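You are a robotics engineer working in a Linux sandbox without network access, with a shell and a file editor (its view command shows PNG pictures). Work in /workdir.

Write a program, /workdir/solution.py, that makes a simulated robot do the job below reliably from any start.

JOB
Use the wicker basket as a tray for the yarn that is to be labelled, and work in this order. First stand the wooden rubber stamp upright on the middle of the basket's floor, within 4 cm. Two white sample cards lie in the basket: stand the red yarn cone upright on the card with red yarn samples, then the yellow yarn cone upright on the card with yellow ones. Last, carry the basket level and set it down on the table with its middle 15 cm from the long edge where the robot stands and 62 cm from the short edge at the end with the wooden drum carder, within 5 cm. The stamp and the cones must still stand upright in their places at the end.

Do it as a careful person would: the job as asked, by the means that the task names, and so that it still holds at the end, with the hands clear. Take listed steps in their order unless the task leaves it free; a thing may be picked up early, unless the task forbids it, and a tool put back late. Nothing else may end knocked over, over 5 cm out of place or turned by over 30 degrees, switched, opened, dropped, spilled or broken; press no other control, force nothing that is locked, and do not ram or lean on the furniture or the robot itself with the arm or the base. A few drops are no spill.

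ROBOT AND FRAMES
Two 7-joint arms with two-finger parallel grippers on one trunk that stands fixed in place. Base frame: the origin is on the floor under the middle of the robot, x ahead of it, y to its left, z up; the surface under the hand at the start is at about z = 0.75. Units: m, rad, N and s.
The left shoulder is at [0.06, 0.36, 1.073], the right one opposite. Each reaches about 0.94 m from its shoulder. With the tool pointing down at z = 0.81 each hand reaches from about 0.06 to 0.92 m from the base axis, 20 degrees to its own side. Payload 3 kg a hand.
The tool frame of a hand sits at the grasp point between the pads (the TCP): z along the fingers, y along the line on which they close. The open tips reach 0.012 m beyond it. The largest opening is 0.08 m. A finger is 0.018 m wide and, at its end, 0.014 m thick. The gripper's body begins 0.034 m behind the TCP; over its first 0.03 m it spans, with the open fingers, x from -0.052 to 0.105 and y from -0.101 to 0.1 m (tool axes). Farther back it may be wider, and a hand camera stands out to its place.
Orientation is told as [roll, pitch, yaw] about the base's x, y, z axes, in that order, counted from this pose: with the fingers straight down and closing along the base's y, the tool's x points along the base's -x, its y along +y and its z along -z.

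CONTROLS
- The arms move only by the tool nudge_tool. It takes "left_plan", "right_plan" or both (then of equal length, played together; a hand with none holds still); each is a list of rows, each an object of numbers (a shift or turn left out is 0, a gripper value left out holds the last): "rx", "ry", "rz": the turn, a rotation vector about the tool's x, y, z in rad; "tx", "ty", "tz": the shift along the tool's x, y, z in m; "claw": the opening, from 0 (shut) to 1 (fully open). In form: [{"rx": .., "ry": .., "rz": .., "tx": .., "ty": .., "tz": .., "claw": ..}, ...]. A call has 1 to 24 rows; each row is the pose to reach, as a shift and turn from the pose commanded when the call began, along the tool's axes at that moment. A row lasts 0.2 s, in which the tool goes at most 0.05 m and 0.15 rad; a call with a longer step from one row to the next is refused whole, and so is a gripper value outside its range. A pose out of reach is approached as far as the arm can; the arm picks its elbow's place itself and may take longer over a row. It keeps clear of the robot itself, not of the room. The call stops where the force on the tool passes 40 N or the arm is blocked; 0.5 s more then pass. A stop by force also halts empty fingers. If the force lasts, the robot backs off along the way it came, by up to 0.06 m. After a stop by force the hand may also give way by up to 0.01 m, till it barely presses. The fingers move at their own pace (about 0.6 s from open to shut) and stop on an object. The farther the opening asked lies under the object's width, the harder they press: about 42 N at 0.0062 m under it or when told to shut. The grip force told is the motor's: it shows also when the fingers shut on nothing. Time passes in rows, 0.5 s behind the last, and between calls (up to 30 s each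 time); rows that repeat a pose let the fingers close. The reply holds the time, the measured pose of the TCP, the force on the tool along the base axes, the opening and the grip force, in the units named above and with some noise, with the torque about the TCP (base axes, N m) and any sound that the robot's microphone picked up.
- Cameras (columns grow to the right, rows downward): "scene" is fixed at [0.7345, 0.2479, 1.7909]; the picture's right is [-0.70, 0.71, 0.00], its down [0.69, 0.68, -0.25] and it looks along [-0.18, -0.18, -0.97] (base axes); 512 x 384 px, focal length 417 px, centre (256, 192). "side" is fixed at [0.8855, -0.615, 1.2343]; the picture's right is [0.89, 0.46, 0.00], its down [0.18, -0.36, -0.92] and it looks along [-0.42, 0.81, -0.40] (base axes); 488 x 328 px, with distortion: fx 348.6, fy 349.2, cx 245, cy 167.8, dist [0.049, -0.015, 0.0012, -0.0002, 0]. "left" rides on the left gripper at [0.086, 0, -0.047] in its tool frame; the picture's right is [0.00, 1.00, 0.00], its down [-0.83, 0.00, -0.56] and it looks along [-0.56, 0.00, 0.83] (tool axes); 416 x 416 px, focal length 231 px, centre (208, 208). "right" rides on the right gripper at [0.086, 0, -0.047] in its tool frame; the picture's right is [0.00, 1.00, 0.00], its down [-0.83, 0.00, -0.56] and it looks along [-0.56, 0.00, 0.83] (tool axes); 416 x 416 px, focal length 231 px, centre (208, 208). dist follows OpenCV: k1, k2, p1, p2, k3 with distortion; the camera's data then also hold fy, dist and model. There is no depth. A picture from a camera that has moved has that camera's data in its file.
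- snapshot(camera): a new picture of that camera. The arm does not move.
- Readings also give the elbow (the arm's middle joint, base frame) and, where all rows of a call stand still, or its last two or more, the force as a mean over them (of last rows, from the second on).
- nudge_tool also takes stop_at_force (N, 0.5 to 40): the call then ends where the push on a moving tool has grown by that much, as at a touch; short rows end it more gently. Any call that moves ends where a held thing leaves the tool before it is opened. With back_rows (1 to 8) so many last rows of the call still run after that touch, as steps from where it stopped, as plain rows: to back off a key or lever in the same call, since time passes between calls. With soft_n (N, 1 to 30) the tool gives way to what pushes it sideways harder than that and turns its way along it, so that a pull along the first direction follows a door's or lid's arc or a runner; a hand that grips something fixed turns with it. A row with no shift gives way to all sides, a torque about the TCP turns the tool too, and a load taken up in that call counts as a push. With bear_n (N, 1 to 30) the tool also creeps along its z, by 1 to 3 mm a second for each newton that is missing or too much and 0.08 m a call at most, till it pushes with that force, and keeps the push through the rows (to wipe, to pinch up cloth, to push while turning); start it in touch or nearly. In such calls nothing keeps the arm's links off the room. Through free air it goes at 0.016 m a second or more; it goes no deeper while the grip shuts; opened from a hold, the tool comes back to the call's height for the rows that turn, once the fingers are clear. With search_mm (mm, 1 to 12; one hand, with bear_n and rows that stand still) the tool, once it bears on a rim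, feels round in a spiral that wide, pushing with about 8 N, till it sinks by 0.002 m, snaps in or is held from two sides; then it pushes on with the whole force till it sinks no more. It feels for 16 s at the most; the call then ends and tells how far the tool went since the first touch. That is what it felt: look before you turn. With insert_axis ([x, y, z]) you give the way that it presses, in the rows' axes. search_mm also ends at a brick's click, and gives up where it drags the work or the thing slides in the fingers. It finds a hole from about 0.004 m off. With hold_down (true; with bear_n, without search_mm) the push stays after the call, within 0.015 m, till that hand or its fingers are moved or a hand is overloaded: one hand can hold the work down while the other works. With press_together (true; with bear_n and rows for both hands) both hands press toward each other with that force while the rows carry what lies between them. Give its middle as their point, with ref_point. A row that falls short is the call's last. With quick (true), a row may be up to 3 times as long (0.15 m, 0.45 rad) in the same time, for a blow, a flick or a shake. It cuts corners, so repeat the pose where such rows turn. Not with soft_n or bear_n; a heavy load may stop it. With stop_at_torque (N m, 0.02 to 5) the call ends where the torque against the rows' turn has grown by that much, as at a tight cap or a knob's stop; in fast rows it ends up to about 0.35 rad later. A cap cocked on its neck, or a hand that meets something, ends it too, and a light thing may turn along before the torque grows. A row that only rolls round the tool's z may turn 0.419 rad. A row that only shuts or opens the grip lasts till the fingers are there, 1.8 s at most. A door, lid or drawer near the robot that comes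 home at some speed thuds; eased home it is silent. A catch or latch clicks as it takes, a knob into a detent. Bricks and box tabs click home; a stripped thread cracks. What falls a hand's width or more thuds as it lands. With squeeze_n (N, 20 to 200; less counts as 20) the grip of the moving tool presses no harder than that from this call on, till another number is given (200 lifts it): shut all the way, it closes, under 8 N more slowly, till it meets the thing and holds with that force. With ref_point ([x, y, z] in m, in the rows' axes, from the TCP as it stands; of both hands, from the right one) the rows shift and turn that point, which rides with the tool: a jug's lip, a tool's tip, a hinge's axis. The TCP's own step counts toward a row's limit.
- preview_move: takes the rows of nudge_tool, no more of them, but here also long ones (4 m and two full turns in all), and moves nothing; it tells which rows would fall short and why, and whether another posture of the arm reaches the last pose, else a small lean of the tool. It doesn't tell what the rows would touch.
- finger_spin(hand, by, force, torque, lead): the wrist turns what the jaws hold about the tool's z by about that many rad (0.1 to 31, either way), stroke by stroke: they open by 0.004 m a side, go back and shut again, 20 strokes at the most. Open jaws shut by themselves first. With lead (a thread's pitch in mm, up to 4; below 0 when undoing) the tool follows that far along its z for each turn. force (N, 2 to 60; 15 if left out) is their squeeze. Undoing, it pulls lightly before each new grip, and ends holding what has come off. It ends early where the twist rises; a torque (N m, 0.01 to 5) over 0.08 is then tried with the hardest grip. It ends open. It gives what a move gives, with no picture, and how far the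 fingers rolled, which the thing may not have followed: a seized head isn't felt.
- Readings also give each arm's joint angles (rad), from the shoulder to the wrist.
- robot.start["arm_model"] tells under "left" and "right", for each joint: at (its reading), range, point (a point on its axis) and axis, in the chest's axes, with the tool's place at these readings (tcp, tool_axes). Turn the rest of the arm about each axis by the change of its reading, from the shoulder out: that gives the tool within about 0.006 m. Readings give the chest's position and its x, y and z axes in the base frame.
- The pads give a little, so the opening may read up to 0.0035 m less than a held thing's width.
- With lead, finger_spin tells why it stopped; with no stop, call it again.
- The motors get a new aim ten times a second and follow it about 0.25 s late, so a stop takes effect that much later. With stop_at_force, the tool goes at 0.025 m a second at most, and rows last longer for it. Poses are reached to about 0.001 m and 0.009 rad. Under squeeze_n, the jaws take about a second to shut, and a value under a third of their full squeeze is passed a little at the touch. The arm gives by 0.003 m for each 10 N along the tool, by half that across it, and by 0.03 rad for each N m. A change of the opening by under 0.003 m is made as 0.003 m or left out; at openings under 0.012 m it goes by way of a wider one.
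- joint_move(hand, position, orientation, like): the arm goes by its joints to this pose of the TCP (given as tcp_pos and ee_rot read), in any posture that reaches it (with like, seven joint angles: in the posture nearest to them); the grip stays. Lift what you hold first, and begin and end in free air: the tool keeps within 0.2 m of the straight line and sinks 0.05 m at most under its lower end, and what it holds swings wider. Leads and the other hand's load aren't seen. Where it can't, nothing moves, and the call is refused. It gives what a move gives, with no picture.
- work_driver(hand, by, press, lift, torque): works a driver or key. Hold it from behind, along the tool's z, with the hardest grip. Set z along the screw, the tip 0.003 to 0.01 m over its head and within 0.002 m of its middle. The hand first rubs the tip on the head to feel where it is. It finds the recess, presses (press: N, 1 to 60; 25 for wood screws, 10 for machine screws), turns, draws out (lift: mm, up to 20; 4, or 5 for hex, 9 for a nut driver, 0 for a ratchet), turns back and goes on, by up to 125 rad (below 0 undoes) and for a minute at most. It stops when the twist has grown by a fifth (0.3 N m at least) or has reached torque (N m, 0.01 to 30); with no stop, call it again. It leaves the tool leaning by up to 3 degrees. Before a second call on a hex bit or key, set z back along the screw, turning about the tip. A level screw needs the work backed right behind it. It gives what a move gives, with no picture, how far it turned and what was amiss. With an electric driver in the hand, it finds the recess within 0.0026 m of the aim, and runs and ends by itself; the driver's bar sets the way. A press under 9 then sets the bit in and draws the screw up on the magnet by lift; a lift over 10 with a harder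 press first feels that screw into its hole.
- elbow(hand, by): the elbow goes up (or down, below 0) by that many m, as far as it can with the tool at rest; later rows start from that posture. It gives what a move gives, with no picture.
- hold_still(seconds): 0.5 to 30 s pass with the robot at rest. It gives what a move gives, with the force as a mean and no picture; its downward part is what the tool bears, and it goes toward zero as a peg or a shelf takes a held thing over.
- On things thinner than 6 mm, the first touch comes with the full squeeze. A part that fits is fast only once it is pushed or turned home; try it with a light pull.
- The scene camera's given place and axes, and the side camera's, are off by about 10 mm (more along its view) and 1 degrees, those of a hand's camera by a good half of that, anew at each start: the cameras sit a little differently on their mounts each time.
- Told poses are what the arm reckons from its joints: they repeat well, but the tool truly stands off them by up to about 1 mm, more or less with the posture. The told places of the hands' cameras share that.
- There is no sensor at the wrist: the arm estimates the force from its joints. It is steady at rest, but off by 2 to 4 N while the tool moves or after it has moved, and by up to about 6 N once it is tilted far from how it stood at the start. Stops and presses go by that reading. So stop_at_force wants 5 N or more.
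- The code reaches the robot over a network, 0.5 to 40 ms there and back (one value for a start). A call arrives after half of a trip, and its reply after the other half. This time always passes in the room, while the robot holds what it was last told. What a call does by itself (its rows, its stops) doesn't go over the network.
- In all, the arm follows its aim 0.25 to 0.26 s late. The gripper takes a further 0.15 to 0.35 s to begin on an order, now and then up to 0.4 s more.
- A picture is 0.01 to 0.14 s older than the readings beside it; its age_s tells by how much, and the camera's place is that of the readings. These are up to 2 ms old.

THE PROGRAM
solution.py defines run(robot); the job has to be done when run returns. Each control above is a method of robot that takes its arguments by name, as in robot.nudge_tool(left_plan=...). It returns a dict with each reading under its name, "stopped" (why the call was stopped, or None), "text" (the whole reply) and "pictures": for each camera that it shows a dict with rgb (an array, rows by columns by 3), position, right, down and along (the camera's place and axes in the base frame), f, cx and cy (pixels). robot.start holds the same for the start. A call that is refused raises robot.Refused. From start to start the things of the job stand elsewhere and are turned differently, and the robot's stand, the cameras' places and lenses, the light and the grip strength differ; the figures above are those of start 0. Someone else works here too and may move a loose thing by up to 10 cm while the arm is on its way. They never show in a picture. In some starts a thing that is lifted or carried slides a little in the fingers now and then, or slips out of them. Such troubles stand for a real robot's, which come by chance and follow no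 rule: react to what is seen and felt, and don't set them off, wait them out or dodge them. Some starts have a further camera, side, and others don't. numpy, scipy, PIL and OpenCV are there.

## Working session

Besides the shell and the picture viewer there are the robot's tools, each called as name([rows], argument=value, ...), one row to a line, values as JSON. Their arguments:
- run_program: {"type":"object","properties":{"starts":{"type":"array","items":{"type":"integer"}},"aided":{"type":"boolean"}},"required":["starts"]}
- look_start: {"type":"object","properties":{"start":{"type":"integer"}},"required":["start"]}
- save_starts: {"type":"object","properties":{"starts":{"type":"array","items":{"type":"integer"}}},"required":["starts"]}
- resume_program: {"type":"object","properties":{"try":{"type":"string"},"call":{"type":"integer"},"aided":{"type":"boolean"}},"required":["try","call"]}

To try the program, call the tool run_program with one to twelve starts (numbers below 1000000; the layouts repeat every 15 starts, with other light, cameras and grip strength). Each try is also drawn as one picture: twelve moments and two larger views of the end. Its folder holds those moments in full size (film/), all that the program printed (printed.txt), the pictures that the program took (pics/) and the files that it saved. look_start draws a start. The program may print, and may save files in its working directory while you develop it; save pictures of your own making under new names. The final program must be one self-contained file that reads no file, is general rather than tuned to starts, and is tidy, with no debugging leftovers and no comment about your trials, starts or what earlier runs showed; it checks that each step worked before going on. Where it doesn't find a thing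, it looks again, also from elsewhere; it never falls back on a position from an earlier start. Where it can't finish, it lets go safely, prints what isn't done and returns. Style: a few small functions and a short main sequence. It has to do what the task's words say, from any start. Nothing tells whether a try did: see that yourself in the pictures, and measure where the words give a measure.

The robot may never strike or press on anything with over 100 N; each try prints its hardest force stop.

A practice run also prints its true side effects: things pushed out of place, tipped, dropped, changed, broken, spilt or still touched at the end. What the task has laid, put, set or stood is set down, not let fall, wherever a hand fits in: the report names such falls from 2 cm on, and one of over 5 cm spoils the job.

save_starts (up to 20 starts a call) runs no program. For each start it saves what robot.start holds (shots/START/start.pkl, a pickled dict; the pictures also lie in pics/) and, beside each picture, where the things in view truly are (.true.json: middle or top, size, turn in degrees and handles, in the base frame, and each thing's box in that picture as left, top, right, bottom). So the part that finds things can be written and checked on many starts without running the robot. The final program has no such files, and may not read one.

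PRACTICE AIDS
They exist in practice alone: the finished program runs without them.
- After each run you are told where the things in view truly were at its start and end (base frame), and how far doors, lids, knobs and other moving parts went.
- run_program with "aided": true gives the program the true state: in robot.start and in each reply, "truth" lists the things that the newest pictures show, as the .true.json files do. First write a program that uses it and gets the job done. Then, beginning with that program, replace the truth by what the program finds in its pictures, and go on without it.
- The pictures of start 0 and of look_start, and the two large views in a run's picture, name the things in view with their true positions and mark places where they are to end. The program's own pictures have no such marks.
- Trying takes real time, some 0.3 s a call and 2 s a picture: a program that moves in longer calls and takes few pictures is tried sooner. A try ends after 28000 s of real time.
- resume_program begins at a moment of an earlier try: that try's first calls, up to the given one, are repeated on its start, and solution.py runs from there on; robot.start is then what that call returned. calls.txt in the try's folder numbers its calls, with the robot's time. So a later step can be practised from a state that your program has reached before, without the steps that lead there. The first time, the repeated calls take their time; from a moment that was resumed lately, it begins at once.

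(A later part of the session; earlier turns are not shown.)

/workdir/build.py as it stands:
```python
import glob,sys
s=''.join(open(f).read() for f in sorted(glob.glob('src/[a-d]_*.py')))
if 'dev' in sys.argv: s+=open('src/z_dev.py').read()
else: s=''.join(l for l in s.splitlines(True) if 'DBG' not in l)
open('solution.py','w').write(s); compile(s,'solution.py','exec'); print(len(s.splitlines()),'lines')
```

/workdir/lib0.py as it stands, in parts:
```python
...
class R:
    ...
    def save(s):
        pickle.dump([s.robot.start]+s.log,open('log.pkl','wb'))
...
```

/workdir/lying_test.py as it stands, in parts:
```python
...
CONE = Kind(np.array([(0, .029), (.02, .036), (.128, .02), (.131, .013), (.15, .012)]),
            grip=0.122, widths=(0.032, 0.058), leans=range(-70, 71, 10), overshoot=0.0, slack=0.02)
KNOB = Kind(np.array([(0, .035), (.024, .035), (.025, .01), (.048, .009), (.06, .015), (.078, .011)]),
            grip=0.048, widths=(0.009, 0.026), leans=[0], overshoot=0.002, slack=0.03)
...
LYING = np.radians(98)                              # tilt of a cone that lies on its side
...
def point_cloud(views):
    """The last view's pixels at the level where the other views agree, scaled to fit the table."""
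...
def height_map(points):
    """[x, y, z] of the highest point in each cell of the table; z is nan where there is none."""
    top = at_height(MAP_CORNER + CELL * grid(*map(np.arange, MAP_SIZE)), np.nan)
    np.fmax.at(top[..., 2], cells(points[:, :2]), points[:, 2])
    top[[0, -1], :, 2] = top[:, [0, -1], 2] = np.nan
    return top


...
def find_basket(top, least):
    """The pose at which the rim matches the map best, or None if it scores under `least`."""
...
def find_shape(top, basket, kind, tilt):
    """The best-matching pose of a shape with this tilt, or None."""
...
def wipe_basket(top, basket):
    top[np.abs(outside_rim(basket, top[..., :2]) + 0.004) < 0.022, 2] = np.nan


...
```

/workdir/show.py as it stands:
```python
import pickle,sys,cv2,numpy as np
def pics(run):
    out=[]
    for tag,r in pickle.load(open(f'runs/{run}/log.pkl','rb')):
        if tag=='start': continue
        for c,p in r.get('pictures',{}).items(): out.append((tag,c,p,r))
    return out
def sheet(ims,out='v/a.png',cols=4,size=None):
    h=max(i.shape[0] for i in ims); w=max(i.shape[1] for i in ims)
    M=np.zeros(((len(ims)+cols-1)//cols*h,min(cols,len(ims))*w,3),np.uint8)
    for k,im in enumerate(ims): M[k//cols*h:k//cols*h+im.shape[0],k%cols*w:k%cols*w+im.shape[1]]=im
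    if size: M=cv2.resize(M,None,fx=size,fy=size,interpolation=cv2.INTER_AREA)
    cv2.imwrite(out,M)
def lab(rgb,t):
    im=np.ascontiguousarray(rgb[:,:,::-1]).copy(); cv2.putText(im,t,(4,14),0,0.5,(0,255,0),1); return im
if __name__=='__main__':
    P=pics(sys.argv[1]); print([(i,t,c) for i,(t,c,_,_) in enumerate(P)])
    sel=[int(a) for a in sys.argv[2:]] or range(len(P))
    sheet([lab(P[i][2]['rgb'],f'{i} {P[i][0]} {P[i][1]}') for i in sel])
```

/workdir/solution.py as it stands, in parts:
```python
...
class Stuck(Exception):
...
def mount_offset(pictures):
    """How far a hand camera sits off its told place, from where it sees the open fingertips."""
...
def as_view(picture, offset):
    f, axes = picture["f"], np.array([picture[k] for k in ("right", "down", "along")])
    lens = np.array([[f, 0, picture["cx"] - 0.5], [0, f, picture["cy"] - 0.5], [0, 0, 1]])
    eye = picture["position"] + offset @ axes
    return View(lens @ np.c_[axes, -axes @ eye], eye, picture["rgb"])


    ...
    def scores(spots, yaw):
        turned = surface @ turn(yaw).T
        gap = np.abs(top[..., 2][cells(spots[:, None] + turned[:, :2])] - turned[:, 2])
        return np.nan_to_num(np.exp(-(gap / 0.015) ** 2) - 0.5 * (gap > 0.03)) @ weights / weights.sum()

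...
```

```bash
cd /workdir && cut -c1-330 runs/028_start5/out.txt | grep -v "rows 1 " | head -90
```

```text
>> look_for_corner [] [ 0.533 -0.911] ('corner', (0.34), (0.38)) cpu 0.0
>> mount_offset [] [ 0.002 -0.001  0.006]  cpu 0.0
>> mount_offset [] [ 0.001 -0.001  0.003]  cpu 0.0
>> survey [] (array([0.692, 0.108, 0.164]), {'stamp': array([0.69 , 0.104, 0.758, 0.   , 0.   ]), 'red cone': array([0.674, 0.202, 0.758, 0.   , 0.   ]), 'yellow cone': array([ 0.719, -0.113,  0.788, -1.43 ,  1.71 ])}) ('basket', (0.8)) ('cone', (0.4)) ('cone', (-0.1)) ('coneL', (0.38)) ('knob', (0.79)) ('hue', (0.29), (0.63)) c
>> plan_move [] ('right', array([ 0.736, -0.232,  0.771, -1.43 , -0.489,  0.   ]), array([ 0.598, -0.175,  0.872,  0.164,  1.222,  0.   ]))  cpu 10.8
   #19 131.2 rows 8  [('l', [0.4502, 0.5807, 1.1492], [-1.5, -0.1, -1.0], 0.08)]  
   #31 149.4 rows 5 {'stop_at_force': 10} [('r', [0.7324, -0.2299, 0.7702], [0.1, -0.5, -0.2], 0.08)]  
>> pick_up ['right'] [ 0.713 -0.111  0.788 -1.407  1.71 ] ('coneL', (0.86)) cpu 1.1
>> carry_way ['right'] (6, np.float64(0.9324265186815014))  cpu 0.1
   #33 155.9 rows 20  [('r', [0.6353, -0.1884, 0.9327], [2.5, -1.2, -0.2], 0.0424)]  
   #34 160.6 rows 8  [('r', [0.5985, -0.1751, 0.9235], [3.8, -2.3, -1.5], 0.0423)]  
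>> carry_way ['right'] (6, np.float64(0.9324093383901095))  cpu 0.1
   #35 165.2 rows 20  [('r', [0.7003, -0.2171, 0.9004], [2.3, -0.2, -2.6], 0.0423)]  
   #36 167.3 rows 8  [('r', [0.7322, -0.2307, 0.8048], [0.6, -1.3, -2.1], 0.0423)]  
   #37 170.6 rows 16 {'stop_at_force': 6} [('r', [0.7321, -0.2295, 0.7701], [0.6, -1.9, 0.3], 0.0423)] stopped in row 14 (right hand): the force on the tool changed by as much as was asked; the commanded pose now  
   #40 174.9 rows 7  [('r', [0.7322, -0.2287, 0.9749], [1.4, -0.9, -1.6], 0.0643)]  
>> move_thing ['yellow cone'] False  cpu 12.0
>> survey [] (array([0.693, 0.108, 0.173]), {'stamp': array([0.689, 0.105, 0.758, 0.   , 0.   ]), 'red cone': array([0.677, 0.201, 0.758, 0.   , 0.   ]), 'yellow cone': array([ 0.709, -0.108,  0.788, -1.412,  1.71 ])}) ('basket', (0.76)) ('cone', (0.35)) ('cone', (-0.12)) ('coneL', (0.27)) ('coneL', (0.27)) ('knob', (0.71)) ('ba
>> plan_move [] ('right', array([ 0.728, -0.227,  0.771, -1.412, -0.489,  0.   ]), array([ 0.598, -0.175,  0.872,  0.173,  1.222,  0.   ]))  cpu 9.3
   #72 208.2 rows 10  [('l', [0.4511, 0.5785, 1.1496], [-0.9, 1.6, -0.7], 0.08)]  
   #84 225.3 rows 5 {'stop_at_force': 10} [('r', [0.7284, -0.2277, 0.7708], [1.8, -0.2, -1.1], 0.08)]  
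>> pick_up ['right'] [ 0.71  -0.108  0.788 -1.422  1.71 ] ('coneL', (0.85)) cpu 1.1
>> carry_way ['right'] (6, np.float64(0.9324269796442605))  cpu 0.1
   #86 228.1 rows 20  [('r', [0.7221, -0.2267, 0.8677], [2.6, -0.4, -1.8], 0.0)] stopped in row 4 (right hand): the held thing left the tool; the commanded pose is now the measured one 
   #89 231.9 rows 4  [('r', [0.7217, -0.2264, 0.9746], [1.4, 0.1, -0.6], 0.0643)]  
>> move_thing ['yellow cone'] False  cpu 10.5
>> survey [] (array([0.692, 0.108, 0.179]), {'stamp': array([0.688, 0.107, 0.758, 0.   , 0.   ]), 'red cone': array([0.676, 0.201, 0.758, 0.   , 0.   ]), 'yellow cone': array([ 0.706, -0.106,  0.788, -1.395,  1.71 ])}) ('basket', (0.7)) ('cone', (0.39)) ('cone', (0.02)) ('coneL', (0.22)) ('coneL', (0.22)) ('knob', (0.63)) ('bask
>> plan_move [] ('right', array([ 0.727, -0.225,  0.771, -1.395, -0.489,  0.   ]), array([ 0.598, -0.175,  0.872,  0.179,  1.222,  0.   ]))  cpu 9.2
   #121 264.0 rows 10  [('l', [0.4483, 0.5793, 1.1509], [-0.3, -0.8, -0.4], 0.08)]  
   #133 281.1 rows 5 {'stop_at_force': 10} [('r', [0.7296, -0.23, 0.7701], [1.0, -0.9, -0.1], 0.08)]  
>> pick_up ['right'] [ 0.708 -0.111  0.788 -1.394  1.71 ] ('coneL', (0.86)) cpu 1.1
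>> carry_way ['right'] (6, np.float64(0.9324927807028027))  cpu 0.1
   #135 287.4 rows 20  [('r', [0.6348, -0.191, 0.9322], [3.3, -1.2, -1.6], 0.0421)]  
   #136 289.5 rows 8  [('r', [0.5979, -0.1737, 0.9259], [3.6, -2.3, -0.6], 0.0421)]  
>> carry_way ['right'] (6, np.float64(0.9324306286328544))  cpu 0.1
   #137 294.1 rows 20  [('r', [0.6979, -0.2158, 0.8997], [1.0, -0.4, -2.7], 0.0421)]  
   #138 296.4 rows 9  [('r', [0.7304, -0.2296, 0.8053], [1.8, -0.1, -2.7], 0.0421)]  
   #139 299.8 rows 16 {'stop_at_force': 6} [('r', [0.7295, -0.23, 0.7699], [0.9, -0.5, -0.7], 0.0421)] stopped in row 14 (right hand): the force on the tool changed by as much as was asked; the commanded pose now  
   #142 304.2 rows 7  [('r', [0.7284, -0.2298, 0.9753], [-0.1, 0.0, -0.9], 0.064)]  
>> move_thing ['yellow cone'] False  cpu 10.4
>> survey [] (array([0.692, 0.11 , 0.175]), {'stamp': array([0.688, 0.106, 0.758, 0.   , 0.   ]), 'red cone': array([0.676, 0.201, 0.758, 0.   , 0.   ]), 'yellow cone': array([ 0.7  , -0.106,  0.788, -1.258,  1.71 ])}) ('basket', (0.79)) ('cone', (0.38)) ('cone', (0.05)) ('coneL', (0.18)) ('coneL', (0.18)) ('knob', (0.77)) ('bas
>> plan_move [] ('right', array([ 0.737, -0.221,  0.771, -1.258, -0.489,  0.   ]), array([ 0.598, -0.175,  0.872,  0.175,  1.222,  0.   ]))  cpu 9.4
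   #174 337.1 rows 10  [('l', [0.4497, 0.5802, 1.149], [-0.5, 0.1, 0.0], 0.08)]  
   #185 346.6 rows 2  [('r', [0.7268, -0.224, 0.9739], [-0.1, -1.0, 0.3], 0.08)]  
   #186 355.2 rows 5 {'stop_at_force': 10} [('r', [0.7272, -0.2249, 0.7712], [0.8, -0.7, -0.2], 0.08)]  
>> pick_up ['right'] [ 0.707 -0.106  0.788 -1.401  1.71 ] ('coneL', (0.93)) cpu 1.2
>> carry_way ['right'] (6, np.float64(0.9326106357404224))  cpu 0.1
   #188 361.8 rows 20  [('r', [0.6337, -0.1893, 0.9325], [2.0, -0.7, -1.8], 0.0437)]  
   #189 363.9 rows 8  [('r', [0.5992, -0.1739, 0.9252], [1.9, -2.9, -1.1], 0.0435)]  
>> carry_way ['right'] (6, np.float64(0.932529499735812))  cpu 0.1
   #190 368.5 rows 20  [('r', [0.6962, -0.2122, 0.9006], [0.5, -0.5, -1.8], 0.0433)]  
   #191 370.9 rows 9  [('r', [0.7266, -0.2249, 0.8069], [1.7, -1.0, -1.1], 0.0433)]  
   #192 374.2 rows 16 {'stop_at_force': 6} [('r', [0.7269, -0.2264, 0.7707], [1.1, 0.3, 0.2], 0.0433)] stopped in row 14 (right hand): the force on the tool changed by as much as was asked; the commanded pose now  
   #195 378.5 rows 7  [('r', [0.7269, -0.2253, 0.9751], [1.4, -1.0, -1.1], 0.0643)]  
>> move_thing ['yellow cone'] False  cpu 10.8
>> survey [] (array([0.692, 0.107, 0.18 ]), {'stamp': array([0.688, 0.107, 0.758, 0.   , 0.   ]), 'red cone': array([0.675, 0.201, 0.758, 0.   , 0.   ]), 'yellow cone': array([ 0.706, -0.102,  0.788, -1.41 ,  1.71 ])}) ('basket', (0.71)) ('cone', (0.33)) ('cone', (0.01)) ('coneL', (0.19)) ('coneL', (0.19)) ('knob', (0.56)) ('bas
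>> plan_move [] ('right', array([ 0.725, -0.221,  0.771, -1.41 , -0.489,  0.   ]), array([ 0.598, -0.175,  0.872,  0.18 ,  1.222,  0.   ]))  cpu 9.5
   #227 411.3 rows 10  [('l', [0.4499, 0.5809, 1.1497], [-2.2, 0.1, -0.6], 0.08)]  
   #239 430.0 rows 5 {'stop_at_force': 10} [('r', [0.7233, -0.2228, 0.7703], [0.1, -0.5, -0.4], 0.08)]  
>> pick_up ['right'] [ 0.707 -0.104  0.788 -1.434  1.71 ] ('coneL', (0.87)) cpu 1.1
>> carry_way ['right'] (6, np.float64(0.9397102394075255))  cpu 0.1
   #241 436.3 rows 20  [('r', [0.6424, -0.1926, 0.9315], [1.0, -0.9, -0.6], 0.0441)]  
   #242 438.9 rows 10  [('r', [0.5979, -0.1745, 0.929], [2.8, -1.8, -1.3], 0.0441)]  
>> carry_way ['right'] (6, np.float64(0.9395107321744894))  cpu 0.1
   #243 443.5 rows 20  [('r', [0.6931, -0.2112, 0.9396], [0.9, -1.2, -2.5], 0.0441)]  
   #244 445.8 rows 9  [('r', [0.7242, -0.2227, 0.8061], [1.0, 0.7, -1.7], 0.0439)]  
   #245 449.2 rows 16 {'stop_at_force': 6} [('r', [0.724, -0.2238, 0.7706], [0.1, 0.1, 0.6], 0.0439)] stopped in row 14 (right hand): the force on the tool changed by as much as was asked; the commanded pose now  
   #248 453.4 rows 7  [('r', [0.7244, -0.2237, 0.9752], [1.5, -0.5, -2.3], 0.0639)]  
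>> move_thing ['yellow cone'] False  cpu 10.9
>> survey [] (array([0.693, 0.108, 0.178]), {'stamp': array([0.688, 0.106, 0.758, 0.   , 0.   ]), 'red cone': array([0.676, 0.201, 0.758, 0.   , 0.   ]), 'yellow cone': array([ 0.706, -0.102,  0.788, -1.425,  1.71 ])}) ('basket', (0.81)) ('cone', (0.44)) ('cone', (-0.01)) ('coneL', (0.28)) ('coneL', (0.28)) ('knob', (0.75)) ('ba
>> plan_move [] ('right', array([ 0.724, -0.222,  0.771, -1.425, -0.489,  0.   ]), array([ 0.598, -0.175,  0.872,  0.003,  1.222,  0.   ]))  cpu 9.7
   #280 486.3 rows 10  [('l', [0.4519, 0.5792, 1.1502], [-3.2, 1.2, 0.3], 0.08)]  
   #292 504.0 rows 5 {'stop_at_force': 10} [('r', [0.7233, -0.2257, 0.7713], [0.0, -1.1, -1.2], 0.08)]  
>> pick_up ['right'] [ 0.708 -0.106  0.788 -1.444  1.71 ] ('coneL', (0.83)) cpu 1.3
>> carry_way ['right'] (6, np.float64(0.9320408052251401))  cpu 0.1
   #294 510.2 rows 20  [('r', [0.6439, -0.1931, 0.932], [0.1, -1.2, -1.6], 0.0432)]  
   #295 512.7 rows 10  [('r', [0.5985, -0.1747, 0.9068], [3.3, -2.6, -1.3], 0.043)]  
   #296 515.6 rows 16 {'stop_at_force': 6} [('r', [0.5988, -0.1741, 0.8785], [1.6, -0.5, 3.1], 0.043)]  
   #299 519.5 rows 6  [('r', [0.5979, -0.175, 1.0466], [1.7, -3.1, -0.8], 0.064)]  
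>> move_thing ['yellow cone'] False  cpu 11.1
>> survey [] (array([0.691, 0.108, 0.176]), {'stamp': array([0.691, 0.107, 0.758, 0.   , 0.   ]), 'red cone': array([0.675, 0.202, 0.758, 0.   , 0.   ]), 'yellow cone': array([ 0.607, -0.177,  0.75 ,  0.   ,  0.   ])}) ('basket', (0.75)) ('cone', (0.68)) ('cone', (0.36)) ('knob', (0.78)) ('hue', (0.31), (0.63)) cpu 2.2
>> plan_move [] ('right', array([ 0.607, -0.177,  0.872,  1.049,  0.   ,  0.   ]), array([0.708, 0.015, 0.88 , 1.049, 0.   , 0.   ]))  cpu 0.8
   #316 534.5 rows 8  [('l', [0.4491, 0.5804, 1.1499], [-1.9, -0.5, 0.6], 0.08)]  
   #328 546.8 rows 3 {'stop_at_force': 10} [('r', [0.6095, -0.1744, 0.8717], [1.6, -1.8, -0.2], 0.08)]  
>> pick_up ['right'] [ 0.61  -0.174  0.75   0.     0.   ] ('cone', (0.63)) cpu 1.0
>> carry_way ['right'] (9, np.float64(1.03496612139023))  cpu 0.1
   #330 552.5 rows 15  [('r', [0.7084, 0.0147, 0.9153], [2.2, 0.0, -1.0], 0.043)]  
   #331 555.5 rows 16 {'stop_at_force': 6} [('r', [0.7081, 0.0145, 0.8865], [1.4, 0.4, 0.1], 0.043)] stopped in row 12 (right hand): the force on the tool changed by as much as was asked; the commanded pose now  
   #334 558.7 rows 3  [('r', [0.7085, 0.0144, 0.9718], [2.1, -0.6, -0.6], 0.064)]  
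>> move_thing ['yellow cone'] True  cpu 2.0
```

View /workdir/runs/028_start5/film.png

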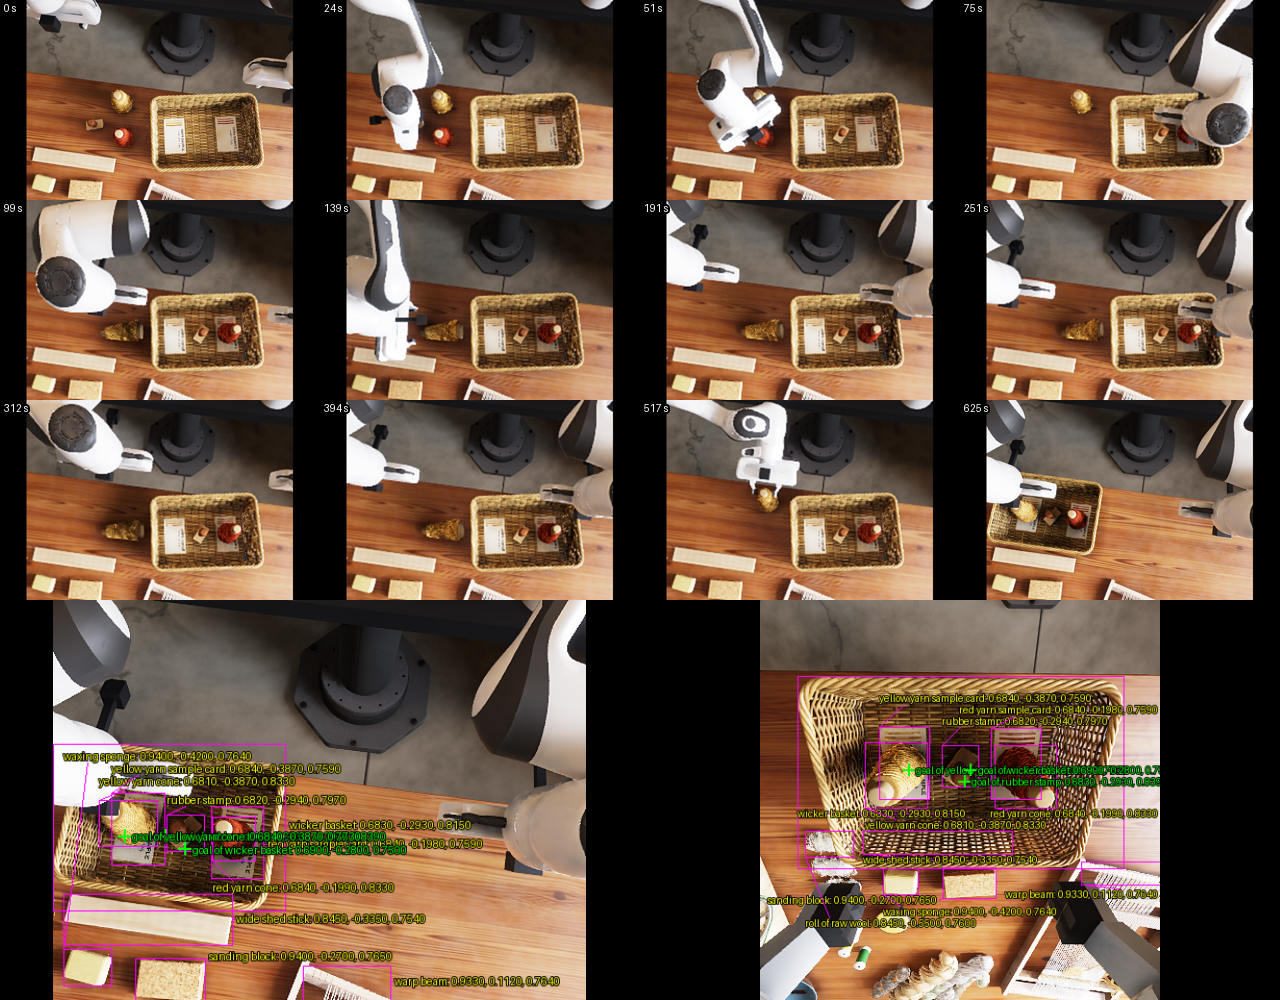

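```bash
cd /workdir && python3 - <<'E'
import pickle
L=pickle.load(open('runs/028_start5/log.pkl','rb'))
for n in (33,34,295,296):
    r=L[n][1]; print(n,r['text'][:900]); print(r['right_joint angles']); print()
am=L[0][1].get('arm_model')
print(am)
E
for r in 029_start6 030_start11 031_start12; do grep ">>" runs/$r/out.txt | cut -c1-420; done
```

```text
33 clock: 155.9
left_tcp_pos: [0.4504, 0.5811, 1.1488]
left_ee_rot: [-0.002, 0.002, 0.001]
left_contact_force: [-1.7, 2.0, -0.8]
left_moment: [-0.29, -0.35, -0.2]
left_opening: 0.08
left_grasp_force: 0.0
left_joint angles: [-0.197, -0.361, -0.279, 2.236, -0.103, 1.258, -0.426]
left_elbow: [0.0188, 0.3749, 1.3969]
right_tcp_pos: [0.6353, -0.1884, 0.9327]
right_ee_rot: [-0.007, -0.743, -0.274]
right_contact_force: [2.5, -1.2, -0.2]
right_moment: [0.35, 0.35, 0.15]
right_opening: 0.0424
right_grasp_force: 31.2
right_joint angles: [1.279, 0.466, -1.072, 2.271, -1.134, 0.031, 1.789]
right_elbow: [0.18, -0.2111, 1.3371]
right joints allow a turn about the tool's z of: [2.269, -5.585]
chest position: [-0.0002, 0.0002, 1.0729]
chest axes: [[1.0, 0.0, 0.0001], [0.0, 1.0, -0.0002], [-0.0001, 0.0002, 1.0]]
[1.279, 0.466, -1.072, 2.271, -1.134, 0.031, 1.789]

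34 clock: 160.6
left_tcp_pos: [0.4507, 0.5806, 1.1489]
left_ee_rot: [-0.002, 0.002, 0.001]
left_contact_force: [-1.2, 2.5, -1.1]
left_moment: [-0.21, -0.52, -0.19]
left_opening: 0.08
left_grasp_force: 0.0
left_joint angles: [-0.197, -0.361, -0.279, 2.236, -0.101, 1.258, -0.426]
left_elbow: [0.0188, 0.3749, 1.3969]
right_tcp_pos: [0.5985, -0.1751, 0.9235]
right_ee_rot: [0.002, -1.22, 0.157]
right_contact_force: [3.8, -2.3, -1.5]
right_moment: [0.34, 0.4, 0.66]
right_opening: 0.0423
right_grasp_force: 30.8
right_joint angles: [-1.1, 0.965, 1.339, 2.498, -2.862, 0.99, 2.077]
right_elbow: [0.2541, -0.5651, 1.237]
right hand out of reach, approached as far as the arm can: row 8 (row 8: joint 5, 7 at its end (1 is at the shoulder); short by 0.017 m and 0.017 rad)
right joints allow a turn about the tool's z of: [0.0, -6.283]
chest position: [-0.0, -0.0002, 1.0729]
chest axes: [[1.0, -0.0001, -0.0
[-1.1, 0.965, 1.339, 2.498, -2.862, 0.99, 2.077]

295 clock: 512.7
left_tcp_pos: [0.4524, 0.5786, 1.1505]
left_ee_rot: [0.003, 0.009, 0.002]
left_contact_force: [-2.3, -0.5, -1.2]
left_moment: [0.06, -0.53, -0.04]
left_opening: 0.08
left_grasp_force: 0.1
left_joint angles: [-0.171, -0.358, -0.295, 2.225, -0.113, 1.269, -0.412]
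left_elbow: [0.0202, 0.3768, 1.397]
right_tcp_pos: [0.5985, -0.1747, 0.9068]
right_ee_rot: [0.0, -1.225, 0.003]
right_contact_force: [3.3, -2.6, -1.3]
right_moment: [0.47, 0.35, 0.51]
right_opening: 0.043
right_grasp_force: 29.9
right_joint angles: [-1.023, 1.042, 1.311, 2.515, -2.805, 1.229, 2.072]
right_elbow: [0.2759, -0.561, 1.214]
right joints allow a turn about the tool's z of: [0.0, -6.283]
chest position: [-0.0003, 0.0002, 1.073]
chest axes: [[1.0, -0.0001, 0.0001], [0.0001, 1.0, -0.0001], [-0.0001, 0.0001, 1.0]]
[-1.023, 1.042, 1.311, 2.515, -2.805, 1.229, 2.072]

296 clock: 515.6
left_tcp_pos: [0.4524, 0.5786, 1.1506]
left_ee_rot: [0.002, 0.009, 0.002]
left_contact_force: [-2.4, 0.3, -0.3]
left_moment: [-0.15, -0.51, -0.07]
left_opening: 0.08
left_grasp_force: 0.0
left_joint angles: [-0.171, -0.358, -0.295, 2.225, -0.113, 1.269, -0.412]
left_elbow: [0.0202, 0.3768, 1.397]
right_tcp_pos: [0.5988, -0.1741, 0.8785]
right_ee_rot: [0.0, -1.215, 0.002]
right_contact_force: [1.6, -0.5, 3.1]
right_moment: [0.37, 0.33, 0.44]
right_opening: 0.043
right_grasp_force: 30.4
right_joint angles: [-0.981, 1.093, 1.239, 2.494, -2.861, 1.251, 2.077]
right_elbow: [0.2878, -0.5599, 1.1941]
right hand out of reach, approached as far as the arm can: row 12 (row 12: joint 5, 7 at its end (1 is at the shoulder); short by 0.005 m and 0.017 rad)
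right joints allow a turn about the tool's z of: [0.0, -6.283]
chest position: [-0.0002, 0.0001, 1.073]
chest axes: [[1.0, 0.0, 0.0],
[-0.981, 1.093, 1.239, 2.494, -2.861, 1.251, 2.077]

{'left': {'at': [0.14556, 0.00087, 0.08517, 1.82666, -0.00017, 1.31511, 0.23161], 'range': [[-2.86234, 2.86234], [-1.72788, 1.72788], [-2.86234, 2.86234], [0.10472, 3.03687], [-2.86234, 2.86234], [-0.57596, 3.12414], [-3.64774, 2.07694]], 'point': [[0.06, 0.36, 0.0], [0.06, 0.36, 0.0], [0.0603, 0.36, 0.316], [0.1406, 0.3411, 0.3159], [0.5225, 0.2514, 0.2983], [0.5225, 0.2514, 0.2983], [0.6081, 0.2313, 0.1912]], 'axis': [[0.0, 0.0, -1.0], [0.145, 0.9894, 0.0], [-0.0008, 0.0001, -1.0], [0.2287, 0.9735, -0.0001], [-0.9416, 0.2212, 0.2538], [0.2287, 0.9735, 0.0001], [0.0008, -0.0003, 1.0]], 'slides': [False, False, False, False, False, False, False], 'tcp': [0.608, 0.2313, 0.0912], 'tool_axes': [[-1.0, -0.0009, 0.0008], [-0.0009, 1.0, 0.0003], [-0.0008, 0.0003, -1.0]]}, 'right': {'at': [0.03403, -0.33318, 0.08308, 2.21098, 0.02845, 1.26275, 0.10367], 'range': [[-2.86234, 2.86234], [-1.72788, 1.72788], [-2.86234, 2.86234], [0.10472, 3.03687], [-2.86234, 2.86234], [-0.57596, 3.12414], [-3.64774, 2.07694]], 'point': [[0.06, -0.36, 0.0], [0.06, -0.36, 0.0], [-0.0433, -0.3635, 0.2986], [0.0341, -0.354, 0.3255], [0.4227, -0.3112, 0.2877], [0.4227, -0.3112, 0.2877], [0.5103, -0.302, 0.1807]], 'axis': [[0.0, 0.0, 1.0], [-0.034, 0.9994, 0.0], [-0.3268, -0.0111, 0.945], [-0.1122, 0.9933, -0.0271], [0.9478, 0.0988, -0.3031], [-0.1037, 0.9946, 0.0], [0.0002, 0.0, -1.0]], 'slides': [False, False, False, False, False, False, False], 'tcp': [0.5103, -0.302, 0.0807], 'tool_axes': [[-1.0, -0.0002, -0.0002], [-0.0002, 1.0, 0.0], [0.0002, 0.0, -1.0]]}}
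>> look_for_corner [] [ 0.493 -0.795] ('corner', (0.29), (0.38)) cpu 0.0
>> mount_offset [] [ 0.003  0.002 -0.001]  cpu 0.0
>> mount_offset [] [ 0.001 -0.004  0.001]  cpu 0.0
>> survey [] (array([ 0.602,  0.309, -0.059]), {'stamp': array([0.602, 0.309, 0.758, 0.   , 0.   ]), 'red cone': array([0.608, 0.404, 0.758, 0.   , 0.   ]), 'yellow cone': array([ 0.629,  0.093,  0.788, -1.464,  1.71 ])}) ('basket', (0.88)) ('cone', (0.47)) ('cone', (-0.2)) ('coneL', (0.62)) ('knob', (0.79)) ('hue', (0.29), (0.63)) cpu 2.4
>> plan_move [] ('left', array([ 0.642, -0.027,  0.771, -1.464, -0.489,  0.   ]), array([ 0.558, -0.2  ,  0.872, -1.455,  1.222,  0.   ]))  cpu 27.2
>> pick_up ['left'] [ 0.635  0.085  0.788 -1.645  1.71 ] ('coneL', (0.87)) cpu 1.1
>> carry_way ['left'] (7, np.float64(0.9341533656033504))  cpu 0.1
>> move_thing ['yellow cone'] False  cpu 28.6
>> survey [] (array([ 0.602,  0.309, -0.063]), {'stamp': array([0.603, 0.308, 0.758, 0.   , 0.   ]), 'red cone': array([0.608, 0.403, 0.758, 0.   , 0.   ]), 'yellow cone': array([ 0.553, -0.198,  0.75 ,  0.   ,  0.   ])}) ('basket', (0.92)) ('cone', (0.51)) ('cone', (0.49)) ('knob', (0.83)) ('hue', (0.29), (0.63)) cpu 2.2
>> plan_move [] ('left', array([ 0.553, -0.198,  0.872, -0.936,  0.   ,  0.   ]), array([ 0.596,  0.214,  0.88 , -0.936,  0.   ,  0.   ]))  cpu 1.0
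>> pick_up ['left'] [ 0.554 -0.198  0.75   0.     0.   ] ('cone', (0.63)) cpu 1.2
>> carry_way ['left'] (13, np.float64(1.0357469361776965))  cpu 0.2
>> move_thing ['yellow cone'] True  cpu 2.4
>> survey [] (array([ 0.602,  0.309, -0.051]), {'stamp': array([0.603, 0.308, 0.758, 0.   , 0.   ]), 'red cone': array([0.608, 0.404, 0.758, 0.   , 0.   ]), 'yellow cone': array([0.592, 0.212, 0.758, 0.   , 0.   ])}) ('basket', (0.82)) ('cone', (0.49)) ('cone', (0.47)) ('knob', (0.83)) ('hue', (0.24), (0.62)) cpu 1.9
>> take_basket [] [ 0.602  0.309 -0.046] ('basket', (0.8)) cpu 2.3
>> carry_basket [] None  cpu 2.4
>> survey [] (array([ 0.644, -0.174, -0.002]), {'stamp': array([ 0.647, -0.173,  0.758,  0.   ,  0.   ]), 'red cone': array([ 0.644, -0.075,  0.758,  0.   ,  0.   ]), 'yellow cone': array([ 0.639, -0.269,  0.758,  0.   ,  0.   ])}) ('basket', (0.84)) ('cone', (0.53)) ('cone', (0.48)) ('knob', (0.66)) ('hue', (0.28), (0.59)) cpu 2.2
>> look_for_corner [] [ 0.541 -0.899] ('corner', (0.32), (0.47)) cpu 0.0
>> mount_offset [] [ 0.003  0.002 -0.005]  cpu 0.0
>> mount_offset [] [-0.003 -0.002  0.005]  cpu 0.0
>> survey [] (array([0.679, 0.308, 0.012]), {'stamp': array([0.679, 0.306, 0.758, 0.   , 0.   ]), 'red cone': array([0.679, 0.404, 0.758, 0.   , 0.   ]), 'yellow cone': array([ 0.66 ,  0.098,  0.788, -1.44 ,  1.71 ])}) ('basket', (0.81)) ('cone', (0.43)) ('cone', (-0.07)) ('coneL', (0.59)) ('knob', (0.69)) ('hue', (0.28), (0.73)) cpu 2.2
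>> plan_move [] ('left', array([ 0.676, -0.022,  0.771, -1.44 , -0.489,  0.   ]), array([ 0.606, -0.15 ,  0.872, -1.385,  1.222,  0.   ]))  cpu 21.2
>> pick_up ['left'] [ 0.658  0.094  0.788 -1.484  1.71 ] ('coneL', (0.82)) cpu 1.3
>> carry_way ['left'] (6, np.float64(0.9316087628517368))  cpu 0.1
>> move_thing ['yellow cone'] False  cpu 22.7
>> survey [] (array([0.679, 0.307, 0.028]), {'stamp': array([0.679, 0.308, 0.758, 0.   , 0.   ]), 'red cone': array([0.679, 0.403, 0.758, 0.   , 0.   ]), 'yellow cone': array([ 0.611, -0.149,  0.75 ,  0.   ,  0.   ])}) ('basket', (0.79)) ('cone', (0.57)) ('cone', (0.43)) ('knob', (0.7)) ('hue', (0.38), (0.72)) cpu 1.9
>> plan_move [] ('left', array([ 0.611, -0.149,  0.872, -0.844,  0.   ,  0.   ]), array([ 0.682,  0.212,  0.88 , -0.844,  0.   ,  0.   ]))  cpu 0.7
>> pick_up ['left'] [ 0.608 -0.145  0.75   0.     0.   ] ('cone', (0.56)) cpu 1.1
>> carry_way ['left'] (12, np.float64(1.036172898438202))  cpu 0.1
>> move_thing ['yellow cone'] True  cpu 1.9
>> survey [] (array([0.681, 0.312, 0.023]), {'stamp': array([0.679, 0.305, 0.758, 0.   , 0.   ]), 'red cone': array([0.678, 0.401, 0.758, 0.   , 0.   ]), 'yellow cone': array([0.684, 0.215, 0.758, 0.   , 0.   ])}) ('basket', (0.57)) ('cone', (0.5)) ('cone', (0.37)) ('knob', (0.55)) ('hue', (0.27), (0.74)) cpu 1.9
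>> take_basket [] [0.68  0.306 0.02 ] ('basket', (0.76)) cpu 1.9
>> carry_basket [] None  cpu 2.0
>> survey [] (array([ 0.692, -0.28 , -0.02 ]), {'stamp': array([ 0.693, -0.282,  0.758,  0.   ,  0.   ]), 'red cone': array([ 0.696, -0.186,  0.758,  0.   ,  0.   ]), 'yellow cone': array([ 0.693, -0.376,  0.758,  0.   ,  0.   ])}) ('basket', (0.72)) ('cone', (0.54)) ('cone', (0.44)) ('knob', (0.63)) ('hue', (0.28), (0.68)) cpu 1.9
>> look_for_corner [] [ 0.533 -0.859] ('corner', (0.3), (0.42)) cpu 0.0
>> mount_offset [] [-0.002  0.004  0.013]  cpu 0.0
>> mount_offset [] [ 0.005 -0.     0.013]  cpu 0.0
>> survey [] (array([0.656, 0.384, 0.109]), {'stamp': array([0.655, 0.376, 0.758, 0.   , 0.   ]), 'red cone': array([0.647, 0.477, 0.758, 0.   , 0.   ]), 'yellow cone': array([ 0.66 ,  0.168,  0.788, -1.429,  1.71 ])}) ('basket', (0.72)) ('cone', (0.26)) ('cone', (0.26)) ('coneL', (0.85)) ('coneL', (0.04)) ('knob', (0.62)) ('basket', (0.5)) ('cone', (0.01)) ('cone', (0.01)) ('coneL', (0.75)) ('coneL', (0.06)) ('knob'
>> plan_move [] ('left', array([ 0.677,  0.048,  0.771, -1.429, -0.489,  0.   ]), array([ 0.598, -0.175,  0.872, -1.287,  1.222,  0.   ]))  cpu 25.7
>> pick_up ['left'] [ 0.655  0.164  0.788 -1.413  1.71 ] ('coneL', (0.72)) cpu 1.2
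>> carry_way ['left'] (8, np.float64(0.9323026150283426))  cpu 0.1
>> move_thing ['yellow cone'] False  cpu 27.0
>> survey [] (array([0.656, 0.383, 0.103]), {'stamp': array([0.655, 0.375, 0.758, 0.   , 0.   ]), 'red cone': array([0.647, 0.476, 0.758, 0.   , 0.   ]), 'yellow cone': array([ 0.603, -0.173,  0.75 ,  0.   ,  0.   ])}) ('basket', (0.51)) ('cone', (0.29)) ('cone', (0.29)) ('coneL', (0.02)) ('coneL', (0.02)) ('knob', (0.4)) ('basket', (0.52)) ('cone', (0.49)) ('cone', (0.01)) ('coneL', (0.07)) ('coneL', (0.07)) ('knob'
>> plan_move [] ('left', array([ 0.603, -0.173,  0.872, -0.769,  0.   ,  0.   ]), array([ 0.666,  0.289,  0.88 , -0.769,  0.   ,  0.   ]))  cpu 0.8
>> pick_up ['left'] [ 0.601 -0.174  0.75   0.     0.   ] ('cone', (0.57)) cpu 1.1
>> carry_way ['left'] (14, np.float64(1.035548507378098))  cpu 0.2
>> move_thing ['yellow cone'] True  cpu 2.1
>> survey [] (array([0.656, 0.383, 0.105]), {'stamp': array([0.656, 0.377, 0.758, 0.   , 0.   ]), 'red cone': array([0.646, 0.476, 0.758, 0.   , 0.   ]), 'yellow cone': array([0.664, 0.287, 0.758, 0.   , 0.   ])}) ('basket', (0.68)) ('cone', (0.52)) ('cone', (0.45)) ('knob', (0.64)) ('hue', (0.25), (0.7)) cpu 2.2
>> take_basket [] [0.656 0.384 0.116] ('basket', (0.64)) cpu 2.8
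>> carry_basket [] None  cpu 2.9
>> survey [] (array([ 0.685, -0.24 , -0.015]), {'stamp': array([ 0.682, -0.242,  0.758,  0.   ,  0.   ]), 'red cone': array([ 0.687, -0.144,  0.758,  0.   ,  0.   ]), 'yellow cone': array([ 0.684, -0.33 ,  0.758,  0.   ,  0.   ])}) ('basket', (0.88)) ('cone', (0.51)) ('cone', (0.43)) ('knob', (0.56)) ('hue', (0.25), (0.67)) cpu 2.0
```

```bash
cd /workdir && python3 build.py dev && cat chk.py && cat t_close.py && nproc && du -sh runs && df -h . | tail -1
```

```text
741 lines
"""Summarise dev runs from their logs."""
import pickle,sys,glob,numpy as np
for d in sorted(sum([glob.glob('runs/'+a+'*') for a in sys.argv[1:]],[])):
    log=pickle.load(open(d+'/log.pkl','rb')); T={}; tilt=0; lift=0; F=0
    for tag,r in log:
        for t in r.get('truth',[]):
            T[t['name']]=t
            if t['name']=='wicker basket': tilt=max(tilt,t['tilt']); lift=max(lift,t['centre'][2]-0.815)
        for h in('left','right'):
            if h+'_contact_force' in r: F=max(F,np.linalg.norm(r[h+'_contact_force']))
    c=lambda n:np.array(T[n]['centre'][:2]); mm=lambda v:int(np.linalg.norm(v)*1000)
    goal=np.array(T['pine table front strip']['top'][:2])+[0.02,-0.33]
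    L=open(d+'/out.txt').read()
    print(d[5:],'goal',mm(c('wicker basket')-goal),'stamp',mm(c('rubber stamp')-c('wicker basket')),'red',mm(c('red yarn cone')-c('red yarn sample card')),'yel',mm(c('yellow yarn cone')-c('yellow yarn sample card')),'tilts',[T[n]['tilt'] for n in('rubber stamp','red yarn cone','yellow yarn cone')],'btilt',tilt,'lift %.3f'%lift,'F %.0f'%F,'slips',L.count('left the tool'),'nopick',L.count("] None ('"),L.splitlines()[-1][:50])
"""Replay a close scan: python3 t_close.py RUN lastcall"""
from t_pl import *
from show import pics
def close(run,n):
    log=pickle.load(open(f'runs/{run}/log.pkl','rb')); S=[(i,c,p) for i,(t,r) in enumerate(log) if t=='snap' for c,p in r['pictures'].items()]
    mine=[s for s in S if s[0]<=n][-5:]; h=mine[-1][1]
    first=[p for i,c,p in S[1:] if c==h][:5]; off=mount_offset(first)
    views=[as_view(p,off) for _,_,p in mine]; T={}
    for t,r in log[:n]:
        for x in r.get('truth',[]): T[x['name']]=x
    return views,T
def crop(top,c,r=0.09):
    i,j=cells(np.array(c[:2])); k=int(r/CELL); z=top[i-k:i+k,j-k:j+k,2]
    im=cv2.applyColorMap(np.uint8(np.clip(np.nan_to_num(z-0.74)/0.17*255,0,255)),cv2.COLORMAP_JET); im[np.isnan(z)]=0
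    im=cv2.resize(im,(416,416),interpolation=cv2.INTER_NEAREST); s=416/(2*k); cv2.circle(im,(int((k+.5)*s),int((k+.5)*s)),int(0.015/CELL*s),(255,255,255),1)
    return im[::-1,::-1].copy()
if __name__=='__main__':
    ims=[]
    for a in sys.argv[1:]:
        run,n=a.split(':'); views,T=close(run,int(n)); top=height_map(point_cloud(views))
        ims+=[lab(views[-1].rgb,a),crop(top,T['rubber stamp']['centre'])]
    sheet(ims,cols=4,size=0.9)
2
2.7G	runs
/dev/vda        252G  5.2G   77G   7% /
```

```bash
cd /workdir && cat > t_sc.py <<'E'
"""Replay all surveys: score at the true places and best false scores."""
import sys,pickle,glob,numpy as np,importlib.util
sp=importlib.util.spec_from_file_location('S','solution.py'); S=importlib.util.module_from_spec(sp); sp.loader.exec_module(S)
def surveys(d):
    log=pickle.load(open(d+'/log.pkl','rb')); T={}; sn=[]; off={}
    for i,(t,r) in enumerate(log):
        for x in r.get('truth',[]): T[x['name']]=x
        if t=='snap':
            (c,p),=r['pictures'].items(); sn.append((i,c,p))
            L=sn[-10:]
            if len(L)==10 and [s[1] for s in L]==['left','right']*5 and L[-1][0]-L[0][0]==13:
                P={h:[s[2] for s in L if s[1]==h] for h in('left','right')}
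                for h in P:
                    if h not in off: off[h]=S.mount_offset(P[h])
                sn=[]
                yield i,{h:[S.as_view(p,off[h]) for p in P[h]] for h in P},{k:dict(v) for k,v in T.items()}
if __name__=='__main__':
    out=[]
    for d in sorted(sum([glob.glob('runs/'+a+'*') for a in sys.argv[1:]],[])):
        for i,V,T in surveys(d):
            if V['left'][-1].eye[2]<1.1: continue
            out.append((d,i,V,T))
    print(len(out)); pickle.dump(out,open('cache/surveys.pkl','wb'))
E
python3 t_sc.py 018_ 026_ 028_ 029_ 030_ 031_; ls -la cache/surveys.pkl; python3 - <<'E'
import pickle,sys
sys.path.insert(0,'/workdir')
import os; os.chdir('/workdir')
log=pickle.load(open('runs/026_start108/log.pkl','rb'))
print([t for t in log[0][1]['truth'] if 'cone' in t['name'] or 'basket' in t['name']])
E
```

```text
>> mount_offset [] [ 0.00089888  0.00717291 -0.00154045]  cpu 0.0
>> mount_offset [] [ 0.00313364 -0.00211135  0.01708618]  cpu 0.0
>> mount_offset [] [ 0.00258065 -0.00136363  0.0029172 ]  cpu 0.0
>> mount_offset [] [ 0.00307692 -0.00686191  0.00749487]  cpu 0.0
>> mount_offset [] [-2.63959391e-03  8.62765859e-05  8.45532995e-03]  cpu 0.0
>> mount_offset [] [-2.87292818e-03  3.93573335e-05  1.77348066e-04]  cpu 0.0
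>> mount_offset [] [ 0.00018605 -0.0006521   0.01629535]  cpu 0.0
>> mount_offset [] [ 0.00449438 -0.00540191 -0.00154045]  cpu 0.0
>> mount_offset [] [0.00263736 0.00101788 0.00073736]  cpu 0.0
>> mount_offset [] [ 0.00168421 -0.0064595   0.00500526]  cpu 0.0
>> mount_offset [] [-0.00608696 -0.00175166  0.00183913]  cpu 0.0
>> mount_offset [] [-0.00304094 -0.00258694 -0.00578304]  cpu 0.0
>> mount_offset [] [-0.00100503 -0.00028527  0.00939648]  cpu 0.0
>> mount_offset [] [-0.00383562  0.00128293  0.01786256]  cpu 0.0
>> mount_offset [] [ 0.00044444  0.00325577 -0.00038889]  cpu 0.0
>> mount_offset [] [-0.00489796  0.00555885  0.00797755]  cpu 0.0
>> mount_offset [] [ 0.00018605 -0.0006521   0.01629535]  cpu 0.0
>> mount_offset [] [ 0.00449438 -0.00540191 -0.00154045]  cpu 0.0
>> mount_offset [] [-0.0044      0.00380681  0.00986   ]  cpu 0.0
>> mount_offset [] [-0.0052     0.0013134  0.00986  ]  cpu 0.0
>> mount_offset [] [ 0.00151351 -0.00427703  0.00238108]  cpu 0.0
>> mount_offset [] [-0.00235294  0.00093933  0.00344759]  cpu 0.0
>> mount_offset [] [ 0.00158416 -0.00082555  0.01077327]  cpu 0.0
>> mount_offset [] [-2.95566502e-03  4.96351347e-05  1.12231527e-02]  cpu 0.0
>> mount_offset [] [ 0.0016     -0.00153621  0.00986   ]  cpu 0.0
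>> mount_offset [] [ 0.00183908  0.00449381 -0.00392299]  cpu 0.0
>> mount_offset [] [-0.00458333 -0.0011802   0.00601667]  cpu 0.0
>> mount_offset [] [-0.0022335   0.00207889  0.00845533]  cpu 0.0
>> mount_offset [] [-0.00304569 -0.0037178   0.00845533]  cpu 0.0
>> mount_offset [] [-0.00345178  0.0040715   0.00845533]  cpu 0.0
>> mount_offset [] [0.00215054 0.00076107 0.0029172 ]  cpu 0.0
>> mount_offset [] [-0.00156425 -0.00195342 -0.00096145]  cpu 0.0
>> mount_offset [] [ 0.00149733 -0.00059671  0.00344759]  cpu 0.0
>> mount_offset [] [ 0.00166667 -0.00136664  0.00601667]  cpu 0.0
>> mount_offset [] [ 0.00335196  0.002481   -0.00096145]  cpu 0.0
>> mount_offset [] [ 0.00131868 -0.00373126  0.00073736]  cpu 0.0
>> mount_offset [] [ 0.00346821  0.0018146  -0.00453584]  cpu 0.0
>> mount_offset [] [-0.00336842 -0.00174383  0.00500526]  cpu 0.0
>> mount_offset [] [-0.00192308  0.00428671  0.01340769]  cpu 0.0
>> mount_offset [] [ 0.00461538 -0.0001439   0.01340769]  cpu 0.0
133
-rw-r--r-- 1 agent agent 0 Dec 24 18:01 cache/surveys.pkl
[{'name': 'wicker basket', 'centre': [0.61, 0.367, 0.815], 'size': [0.36, 0.25, 0.13], 'yaw': 100.0, 'tilt': 0, 'foot_top_z': [0.75, 0.88]}, {'name': 'red yarn cone', 'centre': [0.673, 0.016, 0.825], 'size': [0.069, 0.069, 0.15], 'yaw': -11.0, 'tilt': 0, 'foot_top_z': [0.75, 0.9]}, {'name': 'yellow yarn cone', 'centre': [0.551, -0.076, 0.825], 'size': [0.073, 0.073, 0.15], 'yaw': 71.0, 'tilt': 0, 'foot_top_z': [0.75, 0.9]}]Traceback (most recent call last):
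  File "/workdir/t_sc.py", line 23, in <module>
    print(len(out)); pickle.dump(out,open('cache/surveys.pkl','wb'))
                     ~~~~~~~~~~~^^^^^^^^^^^^^^^^^^^^^^^^^^^^^^^^^^^^
_pickle.PicklingError: Can't pickle <class 'S.View'>: import of module 'S' failed
```

```bash
cd /workdir && cat > lib.py <<'E'
import glob
DBG=[]
exec(''.join(open(f).read() for f in sorted(glob.glob('src/[a-d]_*.py'))))
E
sed -i 's/^sp=importlib.*/import lib as S/' t_sc.py && python3 t_sc.py 018_ 026_ 028_ 029_ 030_ 031_ && cat > t_sc2.py <<'E'
import pickle,sys,numpy as np,lib as S,os
from multiprocessing import Pool
D=pickle.load(open('cache/surveys.pkl','rb'))
def top_of(k):
    d,i,V,T=D[k]; return S.height_map(np.vstack([S.point_cloud(v) for v in V.values()]))
if __name__=='__main__':
    with Pool(2) as p: tops=p.map(top_of,range(len(D)))
    np.save('cache/tops.npy',np.float32([t[...,2] for t in tops]))
E
time python3 t_sc2.py
```

```text
133
real	1m45.344s
user	3m17.127s
sys	0m9.270s
```

```bash
cd /workdir && cat > t_sc3.py <<'E'
import pickle,sys,numpy as np,lib as S
from lib import *
D=pickle.load(open('cache/surveys.pkl','rb')); Z=np.load('cache/tops.npy')
base=height_map(np.zeros((1,3)))
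def best(top,basket,kind,tilt):
    S.DBG.clear(); find_shape(top,basket,kind,tilt); return S.DBG[-1][1]
def work(k):
    d,i,V,T=D[k]; top=base.copy(); top[...,2]=Z[k]
    S.DBG.clear(); b=find_basket(top,0); sb=S.DBG[-1][1]
    corner=np.array(T['pine table front strip']['top'][:2])-[0.13,0.95]
    strip=np.abs(top[...,0]-corner[0]-0.18)<0.19; top[~strip|(top[...,1]<corner[1]+0.25),2]=np.nan
    wipe_basket(top,b); res={'basket':sb}; rest=top.copy()
    for n,kind in(('red yarn cone',CONE),('yellow yarn cone',CONE),('rubber stamp',KNOB)):
        t=T[n]; near=np.linalg.norm(top[...,:2]-t['centre'][:2],axis=-1)<(0.09 if t['tilt']>20 else 0.05); loc=top.copy(); loc[~near,2]=np.nan; rest[near,2]=np.nan
        if t['tilt']>20: res[n[:3]+'L']=best(loc,b,kind,LYING); res['L_as_up']=best(loc,b,kind,0); res['L_as_knob']=best(loc,b,KNOB,0)
        else:
            res[n[:3]]=best(loc,b,kind,0)
            res[n[:3]+'_as_L']=best(loc,b,CONE,LYING)
            if kind is CONE: res[n[:3]+'_as_knob']=best(loc,b,KNOB,0)
    res['f_cone']=best(rest,b,CONE,0); res['f_L']=best(rest,b,CONE,LYING); res['f_knob']=best(rest,b,KNOB,0)
    return res
if __name__=='__main__':
    from multiprocessing import Pool
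    with Pool(2) as p: R=p.map(work,range(len(D)))
    for key in sorted({k for r in R for k in r}):
        v=np.array([(r[key],k) for k,r in enumerate(R) if key in r]); o=v[np.argsort(v[:,0])]
        print(key.ljust(12),len(v),np.round(np.percentile(v[:,0],[0,5,25,50,75,95,100]),2),'low',o[:3,1].astype(int),'high',o[-3:,1].astype(int))
E
time python3 t_sc3.py
```

```text
L_as_knob    19 [0.23 0.28 0.32 0.4  0.5  0.66 0.71] low [107  24 103] high [117 127 125]
L_as_up      19 [-0.29 -0.28 -0.2   0.    0.    0.35  0.4 ] low [127 108 103] high [24 23 25]
basket       133 [0.39 0.52 0.71 0.8  0.84 0.9  0.93] low [ 89  70 126] high [ 81 118  82]
f_L          133 [-0.38 -0.16 -0.03  0.01  0.02  0.05  0.16] low [20 19 11] high [101 109  70]
f_cone       133 [-0.45 -0.32 -0.15 -0.06  0.    0.06  0.1 ] low [38 88 50] high [ 97  70 132]
f_knob       133 [-0.26 -0.05  0.04  0.07  0.13  0.24  0.44] low [20 60 76] high [131 125 101]
red          133 [0.   0.34 0.44 0.48 0.53 0.58 0.65] low [126 129 128] high [44 24  1]
red_as_L     133 [-0.16 -0.11 -0.04 -0.01  0.01  0.03  0.08] low [68 40 80] high [ 97 129 126]
red_as_knob  133 [-0.22 -0.11  0.    0.05  0.11  0.24  0.31] low [96 62 72] high [129 126  94]
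rub          130 [0.29 0.4  0.61 0.69 0.74 0.8  0.83] low [115  97  21] high [ 78 118 119]
rubL         3 [0.16 0.16 0.17 0.18 0.22 0.26 0.27] low [24 23 25] high [24 23 25]
rub_as_L     130 [-0.22 -0.09 -0.03  0.01  0.04  0.13  0.16] low [ 98  97 115] high [22 50 51]
yel          117 [0.   0.43 0.52 0.58 0.61 0.65 0.68] low [ 24  89 128] high [ 98  40 113]
yelL         16 [0.18 0.19 0.28 0.6  0.76 0.84 0.85] low [107 109 105] high [106 127 125]
yel_as_L     117 [-0.1  -0.06 -0.03 -0.01  0.01  0.03  0.07] low [  2   7 131] high [96 69 54]
yel_as_knob  117 [-0.18 -0.09  0.    0.04  0.09  0.18  0.23] low [68 78 46] high [89 24  6]
real	0m25.331s
user	0m46.168s
sys	0m1.921s
```

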